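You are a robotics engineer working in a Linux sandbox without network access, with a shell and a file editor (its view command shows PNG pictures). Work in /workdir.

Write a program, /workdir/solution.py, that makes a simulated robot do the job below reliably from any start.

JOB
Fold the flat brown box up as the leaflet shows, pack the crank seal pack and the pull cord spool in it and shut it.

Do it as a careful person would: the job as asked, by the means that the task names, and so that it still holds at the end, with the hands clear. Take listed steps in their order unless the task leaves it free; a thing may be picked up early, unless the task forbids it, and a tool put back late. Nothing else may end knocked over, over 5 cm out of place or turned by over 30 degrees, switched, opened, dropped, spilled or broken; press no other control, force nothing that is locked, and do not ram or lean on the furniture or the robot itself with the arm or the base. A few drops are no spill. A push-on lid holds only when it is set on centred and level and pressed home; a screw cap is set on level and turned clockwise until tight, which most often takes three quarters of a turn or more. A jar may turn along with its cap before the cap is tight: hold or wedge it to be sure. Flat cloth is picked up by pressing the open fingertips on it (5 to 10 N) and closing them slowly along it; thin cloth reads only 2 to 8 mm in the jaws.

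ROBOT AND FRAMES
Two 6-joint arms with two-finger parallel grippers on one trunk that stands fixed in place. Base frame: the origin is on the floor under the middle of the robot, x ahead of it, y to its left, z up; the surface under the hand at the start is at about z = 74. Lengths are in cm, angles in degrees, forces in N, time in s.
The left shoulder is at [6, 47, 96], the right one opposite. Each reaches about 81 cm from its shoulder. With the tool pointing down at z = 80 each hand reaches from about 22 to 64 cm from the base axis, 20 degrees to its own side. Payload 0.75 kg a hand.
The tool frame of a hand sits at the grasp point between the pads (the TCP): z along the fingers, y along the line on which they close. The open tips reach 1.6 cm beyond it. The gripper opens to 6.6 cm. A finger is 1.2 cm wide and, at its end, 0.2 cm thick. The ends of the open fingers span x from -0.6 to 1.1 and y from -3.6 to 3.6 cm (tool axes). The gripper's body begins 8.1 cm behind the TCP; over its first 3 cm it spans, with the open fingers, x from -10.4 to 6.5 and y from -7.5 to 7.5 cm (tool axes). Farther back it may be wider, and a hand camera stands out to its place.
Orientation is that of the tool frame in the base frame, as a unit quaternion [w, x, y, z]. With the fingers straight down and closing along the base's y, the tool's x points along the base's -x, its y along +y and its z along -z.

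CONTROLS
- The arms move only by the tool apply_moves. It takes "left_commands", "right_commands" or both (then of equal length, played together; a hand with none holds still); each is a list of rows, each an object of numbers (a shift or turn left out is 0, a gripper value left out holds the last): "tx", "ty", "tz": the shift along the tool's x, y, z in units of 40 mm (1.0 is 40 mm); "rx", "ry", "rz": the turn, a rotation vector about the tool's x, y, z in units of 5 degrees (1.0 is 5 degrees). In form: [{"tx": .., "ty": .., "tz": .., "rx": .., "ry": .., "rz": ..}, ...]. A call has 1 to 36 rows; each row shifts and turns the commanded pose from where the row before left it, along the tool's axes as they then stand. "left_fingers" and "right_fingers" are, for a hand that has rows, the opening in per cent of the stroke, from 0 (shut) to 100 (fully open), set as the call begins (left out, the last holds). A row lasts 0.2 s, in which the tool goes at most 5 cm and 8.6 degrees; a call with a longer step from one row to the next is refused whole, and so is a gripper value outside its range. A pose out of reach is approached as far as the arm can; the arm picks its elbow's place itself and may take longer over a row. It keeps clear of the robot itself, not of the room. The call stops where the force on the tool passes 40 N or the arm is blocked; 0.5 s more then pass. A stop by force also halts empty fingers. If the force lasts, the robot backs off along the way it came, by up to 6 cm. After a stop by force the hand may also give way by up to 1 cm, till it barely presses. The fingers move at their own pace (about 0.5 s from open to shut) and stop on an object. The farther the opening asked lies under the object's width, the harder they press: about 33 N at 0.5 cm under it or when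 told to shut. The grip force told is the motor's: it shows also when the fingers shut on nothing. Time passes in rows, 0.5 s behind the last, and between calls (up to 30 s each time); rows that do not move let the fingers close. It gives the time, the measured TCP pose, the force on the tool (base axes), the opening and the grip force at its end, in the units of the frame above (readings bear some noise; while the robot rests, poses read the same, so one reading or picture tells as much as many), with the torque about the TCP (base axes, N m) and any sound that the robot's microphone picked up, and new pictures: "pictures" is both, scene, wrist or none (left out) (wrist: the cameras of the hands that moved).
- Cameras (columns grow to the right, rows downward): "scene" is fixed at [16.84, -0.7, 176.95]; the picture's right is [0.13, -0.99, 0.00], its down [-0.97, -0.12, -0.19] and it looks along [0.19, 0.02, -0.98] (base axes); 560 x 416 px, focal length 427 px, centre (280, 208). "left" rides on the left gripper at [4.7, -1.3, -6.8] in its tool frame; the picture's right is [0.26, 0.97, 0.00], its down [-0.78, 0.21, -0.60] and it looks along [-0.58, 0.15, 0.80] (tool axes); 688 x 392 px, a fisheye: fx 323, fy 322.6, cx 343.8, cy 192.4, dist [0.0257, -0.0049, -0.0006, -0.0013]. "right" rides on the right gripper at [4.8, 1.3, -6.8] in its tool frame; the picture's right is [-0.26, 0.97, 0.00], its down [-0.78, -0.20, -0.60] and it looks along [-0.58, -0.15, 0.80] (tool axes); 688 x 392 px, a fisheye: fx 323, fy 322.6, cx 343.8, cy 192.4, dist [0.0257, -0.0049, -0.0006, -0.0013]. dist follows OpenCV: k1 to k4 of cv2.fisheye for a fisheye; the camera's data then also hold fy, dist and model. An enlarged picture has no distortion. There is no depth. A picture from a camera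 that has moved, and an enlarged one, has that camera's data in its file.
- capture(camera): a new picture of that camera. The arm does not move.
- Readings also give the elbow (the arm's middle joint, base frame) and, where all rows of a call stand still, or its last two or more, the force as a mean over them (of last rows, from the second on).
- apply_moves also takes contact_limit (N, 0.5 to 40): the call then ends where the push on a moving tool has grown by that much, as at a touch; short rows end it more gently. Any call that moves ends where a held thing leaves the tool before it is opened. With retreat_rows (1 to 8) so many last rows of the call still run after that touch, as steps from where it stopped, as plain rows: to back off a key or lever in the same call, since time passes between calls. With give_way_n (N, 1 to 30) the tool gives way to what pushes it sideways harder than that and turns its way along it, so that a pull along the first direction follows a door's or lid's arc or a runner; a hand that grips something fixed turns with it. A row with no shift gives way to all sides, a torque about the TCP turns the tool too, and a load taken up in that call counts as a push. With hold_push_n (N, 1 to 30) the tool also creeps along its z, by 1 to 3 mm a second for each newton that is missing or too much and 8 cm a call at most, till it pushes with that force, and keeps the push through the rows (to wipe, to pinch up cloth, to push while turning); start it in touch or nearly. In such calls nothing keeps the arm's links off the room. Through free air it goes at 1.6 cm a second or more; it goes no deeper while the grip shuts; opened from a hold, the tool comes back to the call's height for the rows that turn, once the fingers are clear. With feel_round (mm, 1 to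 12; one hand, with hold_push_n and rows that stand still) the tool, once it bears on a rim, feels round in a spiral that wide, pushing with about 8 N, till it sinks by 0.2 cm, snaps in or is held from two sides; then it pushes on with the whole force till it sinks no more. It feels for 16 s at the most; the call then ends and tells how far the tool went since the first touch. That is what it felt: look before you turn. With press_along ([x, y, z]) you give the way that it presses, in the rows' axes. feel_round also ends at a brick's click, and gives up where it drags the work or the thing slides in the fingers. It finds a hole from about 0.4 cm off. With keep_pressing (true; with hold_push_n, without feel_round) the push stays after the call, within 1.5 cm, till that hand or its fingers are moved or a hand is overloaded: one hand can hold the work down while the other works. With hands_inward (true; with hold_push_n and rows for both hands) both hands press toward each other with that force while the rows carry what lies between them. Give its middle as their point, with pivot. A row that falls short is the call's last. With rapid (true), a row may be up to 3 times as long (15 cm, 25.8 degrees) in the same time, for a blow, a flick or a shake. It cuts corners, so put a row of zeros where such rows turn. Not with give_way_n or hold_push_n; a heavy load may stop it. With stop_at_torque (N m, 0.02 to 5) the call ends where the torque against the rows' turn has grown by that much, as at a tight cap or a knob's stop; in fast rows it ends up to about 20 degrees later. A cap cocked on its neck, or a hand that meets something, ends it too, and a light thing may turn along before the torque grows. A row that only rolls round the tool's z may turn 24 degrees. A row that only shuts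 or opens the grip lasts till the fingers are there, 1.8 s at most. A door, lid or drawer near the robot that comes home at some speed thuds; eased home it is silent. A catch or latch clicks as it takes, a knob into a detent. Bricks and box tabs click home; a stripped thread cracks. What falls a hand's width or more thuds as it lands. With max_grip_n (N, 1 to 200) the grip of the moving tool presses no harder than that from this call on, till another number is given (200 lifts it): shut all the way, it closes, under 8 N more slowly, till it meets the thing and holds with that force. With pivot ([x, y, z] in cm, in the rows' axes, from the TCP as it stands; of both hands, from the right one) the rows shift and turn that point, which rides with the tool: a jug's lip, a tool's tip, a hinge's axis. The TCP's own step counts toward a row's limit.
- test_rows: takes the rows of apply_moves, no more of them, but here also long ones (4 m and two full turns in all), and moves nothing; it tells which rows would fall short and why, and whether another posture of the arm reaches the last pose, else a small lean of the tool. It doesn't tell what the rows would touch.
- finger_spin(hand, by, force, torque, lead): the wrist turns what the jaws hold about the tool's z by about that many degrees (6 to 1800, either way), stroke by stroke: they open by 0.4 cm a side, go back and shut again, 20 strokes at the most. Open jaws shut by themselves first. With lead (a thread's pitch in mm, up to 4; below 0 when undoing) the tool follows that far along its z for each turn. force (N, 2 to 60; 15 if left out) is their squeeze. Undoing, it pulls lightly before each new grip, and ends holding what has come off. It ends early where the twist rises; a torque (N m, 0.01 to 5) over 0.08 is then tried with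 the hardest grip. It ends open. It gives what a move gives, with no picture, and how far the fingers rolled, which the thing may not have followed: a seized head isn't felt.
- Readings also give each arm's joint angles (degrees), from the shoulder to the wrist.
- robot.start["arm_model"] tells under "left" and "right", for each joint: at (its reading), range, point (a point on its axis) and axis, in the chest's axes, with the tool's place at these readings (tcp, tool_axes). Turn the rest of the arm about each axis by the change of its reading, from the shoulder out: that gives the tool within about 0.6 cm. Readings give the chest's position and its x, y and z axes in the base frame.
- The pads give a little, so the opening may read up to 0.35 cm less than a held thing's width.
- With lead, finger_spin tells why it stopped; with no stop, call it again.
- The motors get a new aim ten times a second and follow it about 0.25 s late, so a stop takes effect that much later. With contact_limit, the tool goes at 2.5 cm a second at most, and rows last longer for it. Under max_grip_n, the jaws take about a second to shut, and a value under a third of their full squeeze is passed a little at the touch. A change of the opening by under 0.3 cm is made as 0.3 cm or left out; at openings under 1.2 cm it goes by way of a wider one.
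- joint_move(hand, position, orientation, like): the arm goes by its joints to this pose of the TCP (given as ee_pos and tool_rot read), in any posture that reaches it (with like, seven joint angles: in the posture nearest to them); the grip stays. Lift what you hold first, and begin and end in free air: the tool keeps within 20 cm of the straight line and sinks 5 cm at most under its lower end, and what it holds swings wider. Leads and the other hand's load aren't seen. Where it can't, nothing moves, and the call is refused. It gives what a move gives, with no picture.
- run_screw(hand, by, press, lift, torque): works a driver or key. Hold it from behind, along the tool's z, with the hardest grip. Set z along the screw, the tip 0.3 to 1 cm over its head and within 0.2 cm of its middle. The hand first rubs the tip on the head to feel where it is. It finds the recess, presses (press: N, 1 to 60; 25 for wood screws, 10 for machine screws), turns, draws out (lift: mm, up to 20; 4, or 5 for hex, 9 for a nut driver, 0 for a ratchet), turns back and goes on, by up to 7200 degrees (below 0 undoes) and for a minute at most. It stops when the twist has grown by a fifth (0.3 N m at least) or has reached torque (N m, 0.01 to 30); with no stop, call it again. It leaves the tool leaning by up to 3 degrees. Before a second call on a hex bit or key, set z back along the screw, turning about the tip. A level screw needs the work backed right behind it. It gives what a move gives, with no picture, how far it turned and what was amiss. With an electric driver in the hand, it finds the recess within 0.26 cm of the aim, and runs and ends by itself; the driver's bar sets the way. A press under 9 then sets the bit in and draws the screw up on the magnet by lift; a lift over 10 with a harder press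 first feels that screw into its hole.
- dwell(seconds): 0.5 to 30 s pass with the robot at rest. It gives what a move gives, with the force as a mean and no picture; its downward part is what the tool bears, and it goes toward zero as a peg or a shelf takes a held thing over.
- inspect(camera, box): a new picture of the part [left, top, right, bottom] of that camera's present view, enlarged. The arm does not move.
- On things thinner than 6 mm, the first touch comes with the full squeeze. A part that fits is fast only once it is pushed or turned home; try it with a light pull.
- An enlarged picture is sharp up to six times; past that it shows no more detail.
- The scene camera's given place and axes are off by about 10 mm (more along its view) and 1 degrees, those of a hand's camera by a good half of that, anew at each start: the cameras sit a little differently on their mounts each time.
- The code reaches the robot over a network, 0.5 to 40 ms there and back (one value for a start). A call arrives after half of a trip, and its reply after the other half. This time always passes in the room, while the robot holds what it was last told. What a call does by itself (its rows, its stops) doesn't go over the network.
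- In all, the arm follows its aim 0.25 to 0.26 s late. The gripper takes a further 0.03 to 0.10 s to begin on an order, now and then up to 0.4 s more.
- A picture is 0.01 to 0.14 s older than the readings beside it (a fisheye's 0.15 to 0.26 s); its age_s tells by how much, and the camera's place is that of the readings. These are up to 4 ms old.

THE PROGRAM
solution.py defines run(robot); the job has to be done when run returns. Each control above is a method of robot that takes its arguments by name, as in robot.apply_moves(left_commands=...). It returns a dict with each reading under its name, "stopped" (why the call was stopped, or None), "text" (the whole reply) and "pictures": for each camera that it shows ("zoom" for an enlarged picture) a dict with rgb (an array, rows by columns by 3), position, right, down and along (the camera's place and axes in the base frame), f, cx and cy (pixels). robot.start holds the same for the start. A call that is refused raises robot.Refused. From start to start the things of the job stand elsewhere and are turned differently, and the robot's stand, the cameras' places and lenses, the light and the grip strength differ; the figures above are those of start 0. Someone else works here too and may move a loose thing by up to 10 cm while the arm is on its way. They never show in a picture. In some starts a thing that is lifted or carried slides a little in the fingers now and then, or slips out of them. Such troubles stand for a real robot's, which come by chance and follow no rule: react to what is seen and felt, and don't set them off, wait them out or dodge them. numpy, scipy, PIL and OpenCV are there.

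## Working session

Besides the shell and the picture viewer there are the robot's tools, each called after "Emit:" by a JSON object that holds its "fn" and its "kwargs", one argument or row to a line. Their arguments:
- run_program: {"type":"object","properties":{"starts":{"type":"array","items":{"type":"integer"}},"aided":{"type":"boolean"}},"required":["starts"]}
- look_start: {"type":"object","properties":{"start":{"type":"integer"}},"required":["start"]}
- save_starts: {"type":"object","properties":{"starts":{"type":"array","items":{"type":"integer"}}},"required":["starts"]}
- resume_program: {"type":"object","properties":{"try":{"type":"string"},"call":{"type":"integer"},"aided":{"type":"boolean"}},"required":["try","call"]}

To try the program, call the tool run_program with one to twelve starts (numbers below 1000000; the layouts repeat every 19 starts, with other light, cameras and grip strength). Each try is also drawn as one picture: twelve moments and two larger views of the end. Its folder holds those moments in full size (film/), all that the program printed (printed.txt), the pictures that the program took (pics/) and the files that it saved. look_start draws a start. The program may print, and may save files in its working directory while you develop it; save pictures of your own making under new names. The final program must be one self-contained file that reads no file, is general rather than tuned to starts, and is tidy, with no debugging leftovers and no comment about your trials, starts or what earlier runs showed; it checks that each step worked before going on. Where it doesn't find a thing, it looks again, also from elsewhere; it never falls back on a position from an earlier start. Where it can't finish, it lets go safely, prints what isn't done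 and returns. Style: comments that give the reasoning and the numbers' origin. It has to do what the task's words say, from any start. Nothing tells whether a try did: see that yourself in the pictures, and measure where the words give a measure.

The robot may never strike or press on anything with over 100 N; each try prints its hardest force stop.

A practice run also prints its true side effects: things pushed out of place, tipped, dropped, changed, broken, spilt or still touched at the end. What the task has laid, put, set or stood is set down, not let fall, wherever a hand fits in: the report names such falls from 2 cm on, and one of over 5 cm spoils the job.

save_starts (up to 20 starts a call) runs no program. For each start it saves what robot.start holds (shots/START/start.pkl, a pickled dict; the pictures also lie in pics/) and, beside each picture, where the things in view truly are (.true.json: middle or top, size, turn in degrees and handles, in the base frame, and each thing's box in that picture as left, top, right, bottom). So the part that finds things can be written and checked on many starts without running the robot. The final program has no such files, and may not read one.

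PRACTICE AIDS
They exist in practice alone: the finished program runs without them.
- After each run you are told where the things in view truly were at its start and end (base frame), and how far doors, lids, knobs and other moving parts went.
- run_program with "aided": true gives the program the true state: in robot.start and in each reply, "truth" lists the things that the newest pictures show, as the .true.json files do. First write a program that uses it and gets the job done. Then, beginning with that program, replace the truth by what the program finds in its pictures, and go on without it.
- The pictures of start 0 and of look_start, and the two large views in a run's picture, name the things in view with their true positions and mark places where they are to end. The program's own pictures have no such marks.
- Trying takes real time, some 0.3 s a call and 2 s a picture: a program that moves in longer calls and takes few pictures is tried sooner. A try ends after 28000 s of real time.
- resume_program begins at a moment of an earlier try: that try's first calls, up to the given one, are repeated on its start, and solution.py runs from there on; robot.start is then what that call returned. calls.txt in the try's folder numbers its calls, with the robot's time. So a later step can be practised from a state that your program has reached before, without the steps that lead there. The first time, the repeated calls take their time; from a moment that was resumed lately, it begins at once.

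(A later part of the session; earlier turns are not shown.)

```bash
cd /workdir && ls && ls src dev runs && cat solution.py && cat dev/ops0.py
```

```text
dev
geo.py
pics
runs
shots
solution.py
src
start0
dev:
__pycache__
cal3.pkl
cal4.pkl
core.py
d1.py
dry.py
dyn.py
dyn2.py
hand.py
kin0.py
last.sh
lib0.py
mont.py
ops0.py
rect.py
rect2.py
t1.py
t2.py
t3.py
t4.py
t5.py
t6.py
t7.py
vis.py
waist.py

runs:
002_start1
003_start17
004_start1
005_start13
006_start3
006_start4
007_start1
008_start1
009_start1
009_start8
010_start1
010_start12
010_start4
010_start9
011_start1
012_start1
013_start1
014_start1
015_start1
016_start1
017_start1
018_start1
019_start1
020_start1
021_start1
022_start1
023_start1
024_start1
025_start1
026_start1
027_start1
028_start1

src:
__pycache__
a_math.py
b_arm.py
c_cam.py
d_card.py
dev.py
e_room.py
e_scene.py
f_rig.py
import sys
sys.path.insert(0,'/workdir/dev')
from ops0 import *
def run(robot):
    rig=load(robot,'028_start1/e')
    go(rig,left=at(rig,(0,15,14),(0,-25,0)))
    carry(rig,(34.3,-19.2),(46,-30),-90)
    hold(rig,'left',(0,3),(0,-35,0),20)
    front_up(rig); save(rig,'up')
    if hasattr(builtins,'DRY'): rig.scene.expect('front',52,1)
    roll(rig); letgo(rig)
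    snap(rig); save(rig,'e')
import sys
sys.path.insert(0,'/workdir/src')
import dev
from f_rig import *
def low(al,op,sel):
    Rm=attitude(*al); P=finger_points(op,[0]); W=P@Rm.T; P=P[sel(P,W)]; W=P@Rm.T; return P[W[:,2]<W[:,2].min()+.03].mean(0)
def side(rig,s,ph,al,hh,ah,hp,v=0,N=14,top=137):
    o=low(al,6.6,lambda P,W:(s*W[:,0]>s*W[:,0].mean())&(np.abs(P[:,1])<3.4))
    H=lambda z,f=0: at(rig,(*hp,z),ah,F=(0,0,-f)); m=vec(s,1,1)
    P=lambda u,z,F=(0,0,0): at(rig,(s*u,v,z),al,o,F=m*F)
    def arc(a,N=0,T=0,r=5.77,h=0): return P(8.65+r*cosd(a)+h*sind(a),r*sind(a)+h-h*cosd(a),vec(-cosd(a),0,-sind(a))*N+vec(-sind(a),0,cosd(a))*T)
    go(rig,fingers={ph:6.6},**{ph:P(15.2,9)}); go(rig,fingers={hh:0},**{hh:H(9)})
    rig.move(2,**{ph:[P(15.2,1.5)],hh:[H(1.5)]},free=True)
    rig.move(.5,**{hh:[H(.3),H(.3,22)],ph:[P(15.2,-.1,(0,0,-4))]})
    rig.move(.35,**{ph:[P(14.4,-.1,(-3,0,-4)),arc(0,N,-3),arc(0,N),arc(8,N,1),arc(16,N,2),arc(24,N,2.5),arc(32,12,3),arc(40,10,3),arc(48,8,3),arc(56,6,3)]}); tr(rig,'up')
    rig.move(.6,**{ph:[P(10.5,4.7,(-4,0,-1))]+[arc(a,0,4.5,4.5,.15) for a in (90,105,120,top)]},wait=15); tr(rig,'top')
    rig.move(.9,**{ph:[arc(a,0,2,4.5,.15) for a in (120,100)]+[P(11.5,4.7),P(11.5,9)]})
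    rig.move(2,**{hh:[H(.5),H(9)]}); tr(rig,'off'); settruth(rig)
def drag(rig,place,pl=(0,19),pr=(0,-4)):
    al,ar=(0,-15,0),(0,15,0); S=lambda z,f=0: dict(left=[at(rig,(*pl,z),al,F=(0,0,-f))],right=[at(rig,(*pr,z),ar,F=(0,0,-f))])
    go(rig,fingers={'left':0,'right':0},**{h:p[0] for h,p in S(9).items()})
    rig.move(2,**S(1.5),free=True); rig.move(.5,**S(.3,7))
    a=rig.scene.place.copy(); d=vec(place)-a; st={'left':[],'right':[]}
    for t in np.linspace(0,1,5)[1:]:
        rig.scene.state[PLACE]=a+d*t
        for h,p in S(.3,7).items(): st[h].append((p[0][0],p[0][1]+3*np.r_[unit(d[:2]),0]))
    rig.move(.8,**st); rig.move(.8,**S(.5)); rig.move(2,**S(9)); settruth(rig); tr(rig,'dragged')
def ang(rig,name):
    if hasattr(builtins,'DRY'): return None
    for t in rig.reply['truth']:
        if t['name'][15:].replace('right ','+').replace('left ','-')==name: return t['now']
import builtins
def side(rig,s,ph,al,hh,ah,hp,a0,v=0,N=14,top=137):
    o=low(al,6.6,lambda P,W:(s*W[:,0]>s*W[:,0].mean())&(np.abs(P[:,1])<3.4))
    H=lambda z,f=0: at(rig,(*hp,z),ah,F=(0,0,-f)); m=vec(s,1,1); nm='+side' if s>0 else '-side'
    P=lambda u,z,F=(0,0,0): at(rig,(s*u,v,z),al,o,F=m*F)
    def arc(a,N=0,T=0,r=5.77,h=0,dz=0): return P(8.65+r*cosd(a)+h*sind(a),r*sind(a)+h-h*cosd(a)-dz,vec(-cosd(a),0,-sind(a))*N+vec(-sind(a),0,cosd(a))*T)
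    go(rig,fingers={ph:6.6},**{ph:P(15.2,9)}); go(rig,fingers={hh:0},**{hh:H(9)})
    rig.move(2,**{ph:[P(15.2,1.5)],hh:[H(1.5)]},free=True)
    rig.move(.5,**{hh:[H(.3),H(.3,22)]})
    for k in range(5):
        if a0>=30: break
        a1=20 if a0<3 else 45 if a0<14 else 70; h0=5.77*sind(a0); dz=min(h0+.1,1.8); dn=(0,0,-4 if h0<.3 else 0)
        n=lambda a: N*np.interp(a,(10,70),(1,.35))
        rig.move(.5,**{ph:[P(15.2,h0-dz,dn),P(8.8+5.77*cosd(a0),h0-dz,dn)]})
        rig.move(.35,**{ph:[arc(a0,n(a0),0,dz=dz)]+[arc(a,n(a),min(.2*(a-a0),4),dz=dz) for a in np.linspace(a0,a1,5)[1:]]},wait=8); tr(rig,('up',a1))
        rig.move(.8,**{ph:[arc(a1*.7,0,0,6.2,dz=dz),P(15.2,1.5)]}); tr(rig,'off'); settruth(rig)
        a0=ang(rig,nm) if ang(rig,nm) is not None else .55*a1
    z=min(5.77*sind(a0)-1.5,4)
    rig.move(.8,**{ph:[P(15.2,z),P(9+5.77*cosd(a0),z)]})
    rig.move(.5,**{ph:[arc(a,2,min(.15*(a-a0),4),dz=1.4,h=.15) for a in np.linspace(a0+8,90,4)]+[arc(a,0,4.5,4.4,.15) for a in (105,120,top)]},wait=18); tr(rig,'top')
    rig.move(.9,**{ph:[arc(a,0,2,4.5,.15) for a in (120,100)]+[P(11.5,4.7),P(11.5,9)]})
    rig.move(2,**{hh:[H(.5),H(9)]}); tr(rig,'off'); settruth(rig)
def setang(rig):
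    if hasattr(builtins,'DRY'): return
    for t in rig.reply['truth']:
        if 'now' in t:
            n=t['name'][15:]; s='+' if n.startswith('right') else '-' if n.startswith('left') else ''
            n=n.replace('right ','').replace('left ',''); n={'front wall':'front','wall top':'top','inner wall':'inner','back wall':'back','lid wing':'wing','lid flap':'flap'}.get(n,n)+s
            rig.scene.state[ANGLES.start+CREASES.index(n)]=t['now']
def ear(rig,s,t,hand,flip,lean=16,op=2.3,end=4.0):
    sm='+' if s>0 else '-'; A=rig.scene.angles; a=A['side'+sm]; p,Rs=fold(A)['side'+sm]
    tilt=(90-a)*.4*(s>0); Rm=attitude(-s*tilt,-t*lean,90*flip)
    def P(h,d,z=3.4): return at(rig,p+Rs@vec(s*(8.65+z),t*(7.32-d),h-op/2),Rm)   # h: B's pad inside the side, d: past the hinge
    go(rig,fingers={hand:op},**{hand:P(-1.9,-4,9)})
    rig.move(1.5,**{hand:[P(-1.9,-4)]},free=True)
    rig.move(.6,**{hand:[P(-.5,-4),P(1,-3.6),P(op-.35,-2.2),P(op-.35,end)]},wait=18); tr(rig,'in')
    rig.move(1,**{hand:[P(op-.35,-2.5),P(op-.35,-2.5,9)]}); tr(rig,'off')
def hold(rig,hand,p,att,f=15):
    H=lambda z,f=0: at(rig,(*p,z),att,F=(0,0,-f))
    go(rig,fingers={hand:0},**{hand:H(10)}); rig.move(2,**{hand:[H(1.5)]},free=True); rig.move(.5,**{hand:[H(.3),H(.3,f)]}); rig.H=(hand,p,att); settruth(rig)
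def letgo(rig):
    hand,p,att=rig.H; rig.move(2,**{hand:[at(rig,(*p,.5),att),at(rig,(*p,10),att)]}); settruth(rig); setang(rig)
def grip_pose(rig,A,panel,point,z,y,**ch):
    p,Rp=fold({**A,**ch})[panel]; return at(rig,p+Rp@vec(point),Rp@axes(z,y))
def ear(rig,s,t,hand,top=156):
    sm='+' if s>0 else '-'; A=rig.scene.angles; a=A['side'+sm]; nm=('front ear' if t<0 else 'back ear')+sm; e0=A[nm]; arm=rig.arms[hand]
    best=None
    for flip in (1,-1):
        P=lambda e,a,u=12.4,flip=flip: grip_pose(rig,A,nm,(s*u,t*11.2,0),(-s,0,0),(0,0,flip),**{nm:e,'side'+sm:a})
        q=[arm.motor_angles(P(e,86)[0]) for e in np.linspace(e0,top,8)]
        if any(x is None for x in q) or np.abs(np.diff(q,axis=0)).max()>60: continue
        c=np.abs(np.array(q)[:,5]).max()
        if best is None or c<best[0]: best=(c,P)
    P=best[1]; a1=a=max(a,84)
    go(rig,fingers={hand:2.6},**{hand:P(e0,a1,17.5)})
    rig.move(1.5,**{hand:[P(e0,(a+a1)/2,15),P(e0,a)]},free=True)
    rig.move(1,**{hand:[P(e0,a)]},fingers={hand:0},wait=2)
    rig.move(.6,**{hand:[P(e,min(86,a+e/3)) for e in np.linspace(e0,top,12)[1:]]},wait=18); tr(rig,'in')
    rig.move(.6,**{hand:[P(e,84) for e in np.linspace(top,92,6)[1:]]})
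    rig.move(1,**{hand:[P(92,84)]},fingers={hand:2.4},wait=1)
    rig.move(1.5,**{hand:[P(92,84,17.5)]}); tr(rig,'off')
def thing(rig,name):
    for t in rig.reply.get('truth',[]):
        if t['name']==name: return t
def carry(rig,a,b,roll,roll2=None,lean=8):
    W=lambda p,z,r: ((vec(p[0],p[1],74+z)-attitude(0,lean,r)@TIP,attitude(0,lean,r)),np.zeros(3))
    go(rig,right=W(a,9,roll),fingers={'right':6.6}); rig.move(1.5,right=[W(a,3,roll)],free=True); rig.move(.8,right=[W(a,.4,roll)])
    rig.move(1,right=[W(a,.4,roll)],fingers={'right':0},wait=2); log('GRIP',rig.arms['right'].opening)
    r2=roll if roll2 is None else roll2; z=b[2] if len(b)>2 else 0
    rig.move(2,right=[W(a,9.5,roll),W(b,9.5,r2),W(b,2+z,r2)]); rig.move(.5,right=[W(b,.35+z,r2)])
    rig.move(1,right=[W(b,.35+z,r2)],fingers={'right':6.6},wait=2); rig.move(2,right=[W(b,11,r2)])
def front_up(rig,lean=40,N=10):
    al=(0,lean,0); o=low(al,6.6,lambda P,W:(W[:,1]<W[:,1].mean())&(np.abs(P[:,1])<3.4)); r=12.12
    P=lambda v,z,F=(0,0,0): at(rig,(0,v,z),al,o,F=F)
    def arc(a,N=0,T=0,r=r,dz=0): return P(-7.65-r*cosd(a)+dz*sind(lean-5),r*sind(a)-dz*cosd(lean-5),vec(0,cosd(a),-sind(a))*N+vec(0,sind(a),cosd(a))*T)
    go(rig,right=P(-21,9),fingers={'right':6.6}); rig.move(2,right=[P(-21,1.5)],free=True)
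    rig.move(.5,right=[P(-20.7,-.1,(0,0,-4)),P(-19.8,-.1,(0,3,-4))])
    rig.move(.4,right=[arc(0,N,-2),arc(0,N),arc(7,N,2.5),arc(14,N,2.5),arc(20,N*.8,2.5)],wait=6); tr(rig,'lift')
    rig.move(.8,right=[arc(12,0,0,12.8),P(-21,.4)]); tr(rig,'off'); setang(rig); settruth(rig); a0=max(rig.scene.angles['front'],8)
    dz=min(2,r*sind(a0)*1.1)
    rig.move(.9,right=[arc(a0,0,0,dz=dz)]+[arc(a,2,2.5,dz=dz) for a in np.arange(a0+8,50,8)]+[arc(a,0,3,dz=dz,r=11.6) for a in (58,68,78)]+[P(-7.6,9.5,(0,3,0))],wait=18); tr(rig,'up')
    rig.move(1.5,right=[arc(a,0,0,dz=dz,r=11.6) for a in (78,60,45)]+[P(-19,6)]); tr(rig,'off'); setang(rig); settruth(rig)
def roll(rig):
    def I(psi,r): 
        t=min(psi,90); return vec(-7.65+.68*sind(t),5.97+.68*cosd(t))+r*vec(sind(psi),cosd(psi))+.15*vec(-cosd(psi),sind(psi))
    def P(p,tilt,op,F=(0,0,0)): return at(rig,(0,*p),(0,tilt,0),(.41,op/2,1.6),F=F)
    T=lambda psi,f: f*vec(0,cosd(psi),-sind(psi))
    a0=rig.scene.angles['front']; W=lambda a,r=10.3: vec(-7.65-r*cosd(a)-.5,r*sind(a))
    rig.move(1.5,right=[P(W(a0-8,14)+(-1,0),35,6.6),P(W(a0-8),35,6.6)])
    rig.move(.7,right=[P(W(a),35,6.6) for a in np.linspace(a0,88,5)]+[P(I(p,4.3),35-p/18,6.6,T(p,6)) for p in (15,30,45,60,75,90)],wait=4); tr(rig,90)
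    snap(rig,p=(0,-5,4),w=12)
    for psi,r,tilt in ((110,4.3,20),(128,4.3,8),(146,3.6,0),(162,3.1,-4),(180,3,-6)):
        i=I(psi,r); op=(i[0]+8.1)/cosd(tilt)
        rig.move(.5,right=[P(i,tilt,op,T(psi,3))],fingers={'right':op if psi<180 else 0},wait=3); tr(rig,psi)
    rig.take(rig.robot.dwell(seconds=3)); tr(rig,'held'); snap(rig,p=(0,-5,4),w=12)
    rig.move(.5,right=[P(i+(1,0),0,3)],fingers={'right':3},wait=2); tr(rig,'open')
    rig.move(1.5,right=[P(i+(1,7),0,3)]); tr(rig,'off')
```

```bash
cd /workdir && wc -l src/* && cat src/dev.py
```

```text
      0 src/__pycache__
     91 src/a_math.py
    182 src/b_arm.py
    136 src/c_cam.py
    172 src/d_card.py
     86 src/dev.py
     73 src/e_room.py
    137 src/e_scene.py
     68 src/f_rig.py
    945 totalwc: src/__pycache__: Is a directory
```

```bash
cd /workdir && cat src/a_math.py src/b_arm.py src/f_rig.py src/dev.py
```

```text
import time

import cv2
import numpy as np
from scipy.ndimage import map_coordinates
from scipy.spatial.distance import cdist
from scipy.spatial.transform import Rotation


class Trouble(Exception):
    """A step cannot be done; the message says which."""


# ---------------------------------------------------------------- geometry

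def vec(*a):
    return np.array(a if len(a) > 1 else a[0], float)


def norm(v):
    return float(np.linalg.norm(v))


def unit(v):
    return vec(v) / norm(v)


def sind(a):
    return np.sin(np.radians(a))


def cosd(a):
    return np.cos(np.radians(a))


def atan2d(y, x):
    return np.degrees(np.arctan2(y, x))


def rot(v):
    """Matrix of a rotation vector given in degrees."""
    return Rotation.from_rotvec(np.radians(v)).as_matrix()


def rotvec(R):
    return np.degrees(Rotation.from_matrix(R).as_rotvec())


def rot_x(a):
    c, s = cosd(a), sind(a)
    return np.array([[1, 0, 0], [0, c, -s], [0, s, c]])


def rot_y(a):
    c, s = cosd(a), sind(a)
    return np.array([[c, 0, s], [0, 1, 0], [-s, 0, c]])


def rot_z(a):
    c, s = cosd(a), sind(a)
    return np.array([[c, -s, 0], [s, c, 0], [0, 0, 1]])


def axes(z, y):
    """Tool orientation with the fingers along z, closing as nearly along y as that allows."""
    z = unit(z)
    y = unit(vec(y) - z * (vec(y) @ z))
    return np.c_[np.cross(y, z), y, z]


def nudge(pose, x):
    """A pose (place, axes) shifted by x[:3] and turned about its own origin by x[3:]."""
    return pose[0] + x[:3], rot(x[3:6]) @ pose[1]


def compose(a, b):
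    return a[0] + a[1] @ b[0], a[1] @ b[1]


def invert(a):
    return -a[1].T @ a[0], a[1].T


def jacobian(f, x, step=1e-3):
    r = f(x)
    return r, np.array([(f(x + step * e) - r) / step for e in np.eye(len(x))]).T


HANDS = ("left", "right")
TABLE = 74.0
DOWN = np.diag([-1.0, 1.0, -1.0])
from a_math import *  #dev


# ---------------------------------------------------------------- the arms

# Links as robot.start["arm_model"] gives them with all joints at zero (cm).
UPPER_ARM, FOREARM, HAND = vec(5.955, 0, 30), 30.0, 19.97
JOINT_LOW, JOINT_HIGH = vec(-175, -104, 2, -175, -105, -175), vec(175, 70, 178, 175, 126, 175)
# A joint stops short of its aim by its friction, and sags by a bias that differs from day to
# day (degrees, at 7 N m on the shoulder; both grow with that load, see Arm.expected_lag).
JOINT_FRICTION, JOINT_BIAS = vec(0.13, 1.06, 0.37, 0.13, 0.24, 0.2), vec(0.06, 0.3, 0, -0.27, 0.08, 0.2)
# N m per degree, from pressing on the table.
JOINT_STIFFNESS = vec(2.5, 4.8, 3.3, 1.5, 3.0, 1.0)
# Middle of the shut fingers' end, in the tool frame.
TIP = vec(0.41, 0, 1.6)


class Arm:
    """One arm: kinematics, the errors of its readings, and the lag of its soft joints.

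    "Motor" angles are those that the robot reads and aims at; "true" ones differ from
    them by offsets that are measured with the hand's camera (see Scene.calibrate).
    """

    def __init__(self, name, start):
        self.name = name
        self.side = 1 if name == "left" else -1
        self.shoulder = vec(start["chest position"]) + vec(start["arm_model"][name]["point"][1])
        # The left arm counts its three roll joints the other way round.
        self.signs = vec(-1, 1, 1, -1, 1, -1) if name == "left" else np.ones(6)
        self.errors = np.zeros(len(ERROR_SPREAD))
        self.bias, self.bias_count = JOINT_BIAS.copy(), np.ones(6)
        self.read(start)
        self.resync()

    def chain(self, q):
        """Elbow, wrist centre and tool axes at joint angles q."""
        waist = rot_z(q[0])
        fore = waist @ rot_y(q[1] + q[2])
        elbow = self.shoulder + waist @ rot_y(q[1]) @ UPPER_ARM
        return elbow, elbow + fore[:, 2] * FOREARM, fore @ rot_z(q[3]) @ rot_y(q[4]) @ rot_z(q[5])

    def fk(self, q):
        _, wrist, R = self.chain(q)
        return wrist + R[:, 2] * HAND, R

    def ik(self, pose, near=None):
        """Joint angles (elbow up, wrist bent forward) for a TCP pose; None if too far."""
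        p, R = pose
        w = p - R[:, 2] * HAND - self.shoulder
        reach, upper = np.hypot(w[0], w[1]), norm(UPPER_ARM)
        kink = atan2d(UPPER_ARM[0], UPPER_ARM[2])
        c = (w @ w - upper ** 2 - FOREARM ** 2) / (2 * upper * FOREARM)
        if abs(c) > 1:
            return None
        bend = np.degrees(np.arccos(c))
        waist, elbow = atan2d(w[1], w[0]), bend + kink
        shoulder = atan2d(reach, w[2]) - atan2d(FOREARM * sind(bend), upper + FOREARM * c) - kink
        M = (rot_z(waist) @ rot_y(shoulder + elbow)).T @ R
        q = vec(waist, shoulder, elbow, atan2d(M[1, 2], M[0, 2]),
                np.degrees(np.arccos(np.clip(M[2, 2], -1, 1))), atan2d(M[2, 1], -M[2, 0]))
        if near is not None:
            q[3::2] += 360 * np.round((near[3::2] - q[3::2]) / 360)
        return q

    def load(self, q):
        """Rough gravity torque on the shoulder, N m (three lumped links of under 1 kg)."""
        elbow, wrist, R = self.chain(q)
        out = vec(cosd(q[0]), sind(q[0]), 0)
        moment = 0.95 * elbow + 1.35 * wrist + 7.2 * R[:, 2] - 2.3 * self.shoulder
        return max(0.098 * moment @ out, 2.5)

    def offsets(self, q, errors=None):
        e = self.errors if errors is None else errors
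        return e[:6] + vec(0, e[12] * (self.load(q) - 8), 0, 0, 0, 0)

    def true_pose(self, q=None, errors=None):
        q = self.q if q is None else q
        return self.fk(q + self.offsets(q, errors))

    def mount(self, errors=None):
        """The camera's pose in the tool frame."""
        e = self.errors if errors is None else errors
        s = self.side
        nominal = axes((-0.5767, 0.1529 * s, 0.8025), (-0.7758, 0.2053 * s, -0.5966))
        return nudge((vec(4.75, -1.26 * s, -6.76), nominal), e[6:12])

    def camera_pose(self, q=None, errors=None):
        return compose(self.true_pose(q, errors), self.mount(errors))

    def motor_angles(self, pose, near=None):
        """Motor angles that put the TCP truly at the pose; None where the joints can't."""
        q = self.ik(pose, near)
        if q is None:
            return None
        q = q - self.offsets(q)
        # Keep off the joint limits, the stretched elbow and the straight wrist.
        if np.any(q < JOINT_LOW + 3) or np.any(q > JOINT_HIGH - 3) or q[2] < 22 or q[4] < 8:
            return None
        return q

    def read(self, reply):
        n = self.name
        w, x, y, z = reply[n + "_tool_rot"]
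        self.read_pose = vec(reply[n + "_ee_pos"]), Rotation.from_quat([x, y, z, w]).as_matrix()
        self.q = vec(reply[n + "_joint angles"])[[0, 1, 3, 4, 5, 6]] * self.signs
        # The pose is read more finely than the angles (0.1 mm against 0.1 degree).
        fine = self.ik(self.read_pose, self.q)
        if fine is not None and np.abs(fine - self.q).max() < 1:
            self.q = (self.q + fine) / 2
        self.force = vec(reply[n + "_contact_force"])
        self.opening = reply[n + "_opening"]

    def resync(self):
        """The robot's commanded pose has become the measured one (start, or after a stop)."""
        self.command, self.goal, self.aim = self.read_pose, self.q.copy(), self.q.copy()
        self.heading, self.push, self.pushed = np.zeros(6), np.zeros(3), self.q.copy()

    def expected_lag(self, q):
        """Where the joints come to rest against their aim, in free air."""
        extra = vec(0, self.load(q) - 7, 0, 0, 0, 0)
        return self.bias + 0.155 * extra - self.heading * (JOINT_FRICTION + 0.08 * extra)

    def learn_lag(self, moved):
        """After a move through free air, update the bias of the joints that moved clearly."""
        clear = (np.abs(moved) > 1.5) & (np.abs(self.heading) == 1)
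        self.bias_count = np.minimum(self.bias_count + clear, 6)
        self.bias += clear * (self.q - self.aim - self.expected_lag(self.q)) / self.bias_count

    def yielding(self, q, force):
        """How far beyond q the joints have to be aimed for the fingertips to push with this force."""
        def tips(x):
            p, R = self.fk(x)
            return p + R @ TIP
        return force @ jacobian(tips, q)[1] * np.degrees(0.01) / JOINT_STIFFNESS

    def rows(self, path):
        """apply_moves rows for a list of (motor angles, push), aimed ahead by the joints' lag."""
        out = []
        p, R = self.command
        for q, push in path:
            pushed = q + self.yielding(q, push) if push.any() else q
            self.heading = np.clip(self.heading + (pushed - self.pushed) / 0.1, -1, 1)
            self.goal, self.push, self.pushed, self.aim = q, push, pushed, pushed - self.expected_lag(q)
            p1, R1 = self.fk(self.aim)
            shift, turn = R.T @ (p1 - p), rotvec(R.T @ R1)
            # A row may go 5 cm and 8.6 degrees; the rest is made up in the next one.
            k = min(1, 4.9 / max(norm(shift), 1e-9), 8.4 / max(norm(turn), 1e-9))
            shift, turn = k * shift, k * turn
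            values = np.r_[shift / 4, turn / 5]
            out.append({key: float(v) for key, v in zip(("tx", "ty", "tz", "rx", "ry", "rz"), values)})
            p, R = p + R @ shift, R @ rot(turn)
        self.command = p, R
        return out

    def straight(self, q, pose, speed, turn=7.0):
        """Motor angles, one a row, from q to a true pose; the fingertips go in a straight line."""
        p0, R0 = self.true_pose(q)
        t0, t1 = p0 + R0 @ TIP, pose[0] + pose[1] @ TIP
        d = rotvec(R0.T @ pose[1])
        n = max(1, int(np.ceil(max(norm(t1 - t0) / speed, norm(d) / turn) - 1e-3)))
        path = []
        for i in range(1, n + 1):
            R = R0 @ rot(d * i / n)
            q = self.motor_angles((t0 + (t1 - t0) * i / n - R @ TIP, R), q)
            if q is None:
                raise Trouble(f"the {self.name} hand cannot reach {np.round(pose[0], 1)} {self.ik(pose)}")
            path.append(q)
        return path

    def sweep(self, q0, q1, speed=4.0, turn=7.5):
        """Motor angles, one a row, that go evenly in every joint from q0 to q1."""
        poses = [self.fk(q0 + (q1 - q0) * t) for t in np.linspace(0, 1, 7)]
        pace = max(max(norm(a[0] - b[0]) / speed, norm(rotvec(a[1].T @ b[1])) / turn)
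                   for a, b in zip(poses, poses[1:]))
        n = max(1, int(np.ceil(6 * pace)))
        return [(q0 + (q1 - q0) * i / n, np.zeros(3)) for i in range(1, n + 1)]


# Expected size of an arm's errors: six joint offsets (degrees; the task gives 2 to 6 for the
# tool), the camera's shift (cm) and turn on its mount, and the shoulder's sag per N m.
ERROR_SPREAD = vec(1.5, 1.5, 1.5, 4, 3, 4, 0.5, 0.5, 0.6, 0.4, 0.4, 0.4, 0.1)
from e_room import *  #dev


# ---------------------------------------------------------------- moving

class Rig:
    """Both arms, moved by true poses, and the cameras."""

    def __init__(self, robot):
        self.robot, self.reply = robot, robot.start
        self.arms = {hand: Arm(hand, robot.start) for hand in HANDS}
        self.scene = Scene(self.arms)

    def take(self, reply):
        self.reply = reply
        for arm in self.arms.values():
            arm.read(reply)

    def play(self, paths, fingers=None, wait=0, free=False, **options):
        """Run paths of motor angles (hand: list) together; False if the robot cut them short.

        fingers gives openings in cm; wait adds rows at rest; free says that nothing is touched
        on the way, so that the joints' lag can be learned from it.
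        """
        count = max(max(len(path) for path in paths.values()) + wait, 1)
        paths = {hand: list(path) + [path[-1] if path else (self.arms[hand].goal, self.arms[hand].push)] * (count - len(path))
                 for hand, path in paths.items()}
        for hand, width in (fingers or {}).items():
            options[hand + "_fingers"] = float(np.clip(100 * width / 6.6, 0, 100))
        for i in range(0, count, 36):
            before = {hand: self.arms[hand].q for hand in paths}
            rows = {hand + "_commands": self.arms[hand].rows(path[i:i + 36]) for hand, path in paths.items()}
            self.take(self.robot.apply_moves(**rows, **options))
            trace(self, paths)  #dev
            if self.reply["stopped"] or "out of reach" in self.reply["text"]:
                for hand in paths:
                    self.arms[hand].resync()
                return False
        if free:
            for hand in paths:
                self.arms[hand].learn_lag(self.arms[hand].q - before[hand])
        return True

    def path(self, hand, stations, speed=2.5, turn=7.0):
        """A path through stations (true pose, push), in straight lines at `speed` cm a row."""
        arm = self.arms[hand]
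        path = [(arm.goal, arm.push)]
        for pose, push in stations:
            q, before = path[-1]
            leg = arm.straight(q, pose, speed, turn)
            leg += leg[-1:] * (int(norm(push - before) / 3) + 1 - len(leg))
            path += [(q, before + (push - before) * (i + 1) / len(leg)) for i, q in enumerate(leg)]
        return path[1:]

    def move(self, speed=2.5, turn=7.0, left=None, right=None, **options):
        given = {"left": left, "right": right}
        return self.play({h: self.path(h, p, speed, turn) for h, p in given.items() if p is not None}, **options)

    def views(self, *cameras):
        return [View(c, self.robot.capture(camera=c)["pictures"][c], self.arms.get(c)) for c in cameras]

    def to_world(self, pose):
        return compose(box_pose(self.scene.place), pose)

    def tip(self, hand):
        """Where the middle of the fingertips truly is, in the box frame."""
        p, R = compose(invert(box_pose(self.scene.place)), self.arms[hand].true_pose())
        return p + R @ TIP
import numpy as np,pickle,json,builtins,cv2,os
np.set_printoptions(precision=2,suppress=True,linewidth=220)
def log(*a):
    with open('log.txt','a') as f: print(*a,file=f)
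builtins.log=log
def trace(rig,paths):
    from f_rig import compose,invert,box_pose,TIP
    r=rig.reply; ex=[l[:260] for l in r['text'].split('\n') if not l.startswith(('left_','right_','time_s','chest','left joints','right joints','stops so'))and l.strip()]
    s='#%d t%.1f'%(rig.robot._n if isinstance(rig.robot._n,int) else 0,r['time_s'])
    for h in paths:
        a=rig.arms[h]; B=invert(box_pose(rig.scene.place)); p,R=compose(B,a.true_pose(a.goal)); g=p+R@TIP
        s+=f' {h[0].upper()}{g} e{rig.tip(h)-g} F{np.round(B[1]@a.force).astype(int)} o{a.opening:.1f}'
    log(s,*ex)
    with open('dyn.jsonl','a') as f:
        for h,a in rig.arms.items():
            print(json.dumps(dict(n=rig.robot._n,t=r['time_s'],h=h,moved=h in paths,aim=list(a.ik(a.command,a.q) if a.ik(a.command,a.q) is not None else a.aim),goal=list(a.goal),q=list(a.q),F=list(a.force),T=r[h+'_wrist_torque'],stopped=r['stopped'])),file=f)
builtins.trace=trace
def overlay(scene,v,name=None):
    from f_rig import stacked,EDGE_PANEL,EDGE_POINT,nudge,silhouette
    pose=nudge(v.box_pose(scene.state),v.slack); sh,tu=stacked(scene.angles)
    P=sh[EDGE_PANEL]+np.einsum('nij,nj->ni',tu[EDGE_PANEL],EDGE_POINT); im=(255*(v.picture.rgb/255).clip(0,1)**.75).astype('u1')
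    for x in v.picture.project(P,pose):
        if np.abs(x).max()<2000: cv2.circle(im,tuple(np.int32(np.round(x))),0,(255,0,0),-1)
    for x in silhouette(v.picture,pose,scene.angles,2)[2]: cv2.circle(im,tuple(np.int32(np.round(x))),0,(0,255,0),-1)
    if name: os.makedirs('ov',exist_ok=True); cv2.imwrite('ov/'+name+'.png',im[...,::-1])
    return im
builtins.overlay=overlay
def truth(rig,label=''):
    T={t['name'][15:] if t['name'].startswith('flat') else t['name']:t for t in rig.truth} if getattr(rig,'truth',None) else {}
    b=T.get('',None)
    log('TRUTH',label,(b['centre'],b['yaw'],b['tilt']) if b else None,{k.replace('right ','+').replace('left ','-'):t['now'] for k,t in T.items() if 'now' in t and abs(t['now'])>.5})
def snap(rig,label='',p=None,w=22):
    from f_rig import box_pose
    c=rig.scenecam; p=np.array(p if p is not None else (0,0,3),float); p=box_pose(rig.scene.place)[0]+box_pose(rig.scene.place)[1]@p
    d=p-c['position']; z=d@c['along']; x,y=c['cx']+c['f']*(d@c['right'])/z, c['cy']+c['f']*(d@c['down'])/z
    w=min(w*c['f']/z,279); x=np.clip(x,w,560-w); y=np.clip(y,w*.74,416-w*.74)
    r=rig.robot.inspect(camera='scene',box=[int(x-w),int(y-w*.74),int(x+w),int(y+w*.74)]); rig.truth=r.get('truth'); truth(rig,label); return r
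builtins.snap=snap; builtins.truth=truth
def save(rig,name):
    rb=rig.robot; rig.robot=None; rp=rig.reply; rig.reply={k:v for k,v in rp.items() if k!='pictures'}
    pickle.dump(rig,open(name+'.pkl','wb')); rig.robot=rb; rig.reply=rp; log('SAVED',name,'at call',rb._n)
builtins.save=save
def load(robot,path):
    rig=pickle.load(open('/workdir/runs/'+path+'.pkl','rb')); rig.robot=robot; rig.reply=robot.start; rig.scene.adopt(rig.scene.state)
    from f_rig import JOINT_BIAS
    for a in rig.arms.values():
        if not hasattr(a,'push'): a.push,a.pushed=np.zeros(3),a.goal.copy()
        if not hasattr(a,'bias'): a.bias,a.bias_count=JOINT_BIAS.copy(),np.ones(6)
    return rig
builtins.load=load
def tr(rig,label=''):
    rig.truth=rig.reply.get('truth'); truth(rig,label)
builtins.tr=tr
def at(rig,tip,att,off=None,F=(0,0,0)):
    from f_rig import attitude,TIP,vec,rot_z
    R=attitude(*att) if len(np.shape(att))==1 else att
    return rig.to_world((vec(tip)-R@(TIP if off is None else vec(off)),R)),rot_z(rig.scene.place[2])@vec(F)
builtins.at=at
def report(rig,hand,pose,op,angles=None,other=None):
    from f_rig import arm_balls,plate_gap,card_gaps,box_pose,ball_gap,TABLE
    a=rig.arms[hand]; q=a.motor_angles(pose)
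    if q is None: return 'NO IK %s'%(a.ik(pose),),None
    b=arm_balls(a,q,op); B=box_pose(rig.scene.place); g=card_gaps((b[:,:3]-B[0])@B[1],angles or rig.scene.angles); body=b[:,3]>0
    gb={k:(v-b[:,3])[body].min() for k,v in g.items()}; gf={k:v[~body].min() for k,v in g.items()}
    k=min(gb,key=gb.get)
    s='q%s plate %.1f table %.1f body %s %.1f blades %s'%(np.round(q).astype(int),plate_gap(b),(b[body,2]-b[body,3]).min()-TABLE,k,gb[k],{k:round(float(v),2) for k,v in gf.items() if v<.5})
    if other is not None: s+=' other %.1f'%ball_gap(b,other)
    return s,b
builtins.report=report
def settruth(rig):
    from f_rig import PLACE
    b=[t for t in rig.reply['truth'] if t['name']=='flat brown box']
    if b: rig.scene.state[PLACE]=[*b[0]['centre'][:2],b[0]['yaw']]
builtins.settruth=settruth
def go(rig,fingers=None,**st):
    P={}
    for h,s in st.items():
        a=rig.arms[h]; q=a.motor_angles(s[0]); assert q is not None,(h,a.ik(s[0])); P[h]=a.sweep(a.goal,q)
    return rig.play(P,fingers=fingers,free=True)
builtins.go=go
def look(rig,*cams,name=None,shift=1,turn=2):
    rig.scene.unsettle(shift,turn); vs=rig.views(*cams); ok=rig.scene.update(vs); sc=rig.scene
    log('LOOK',ok,sc.place,{k:(round(float(v),1),round(float(sc.doubt(k)),1)) for k,v in sc.angles.items() if abs(v)>1},sum(sc.fitting.values()),sum(sc.due.values()))
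    if name:
        for v in vs: overlay(sc,v,name+v.camera)
builtins.look=look
```

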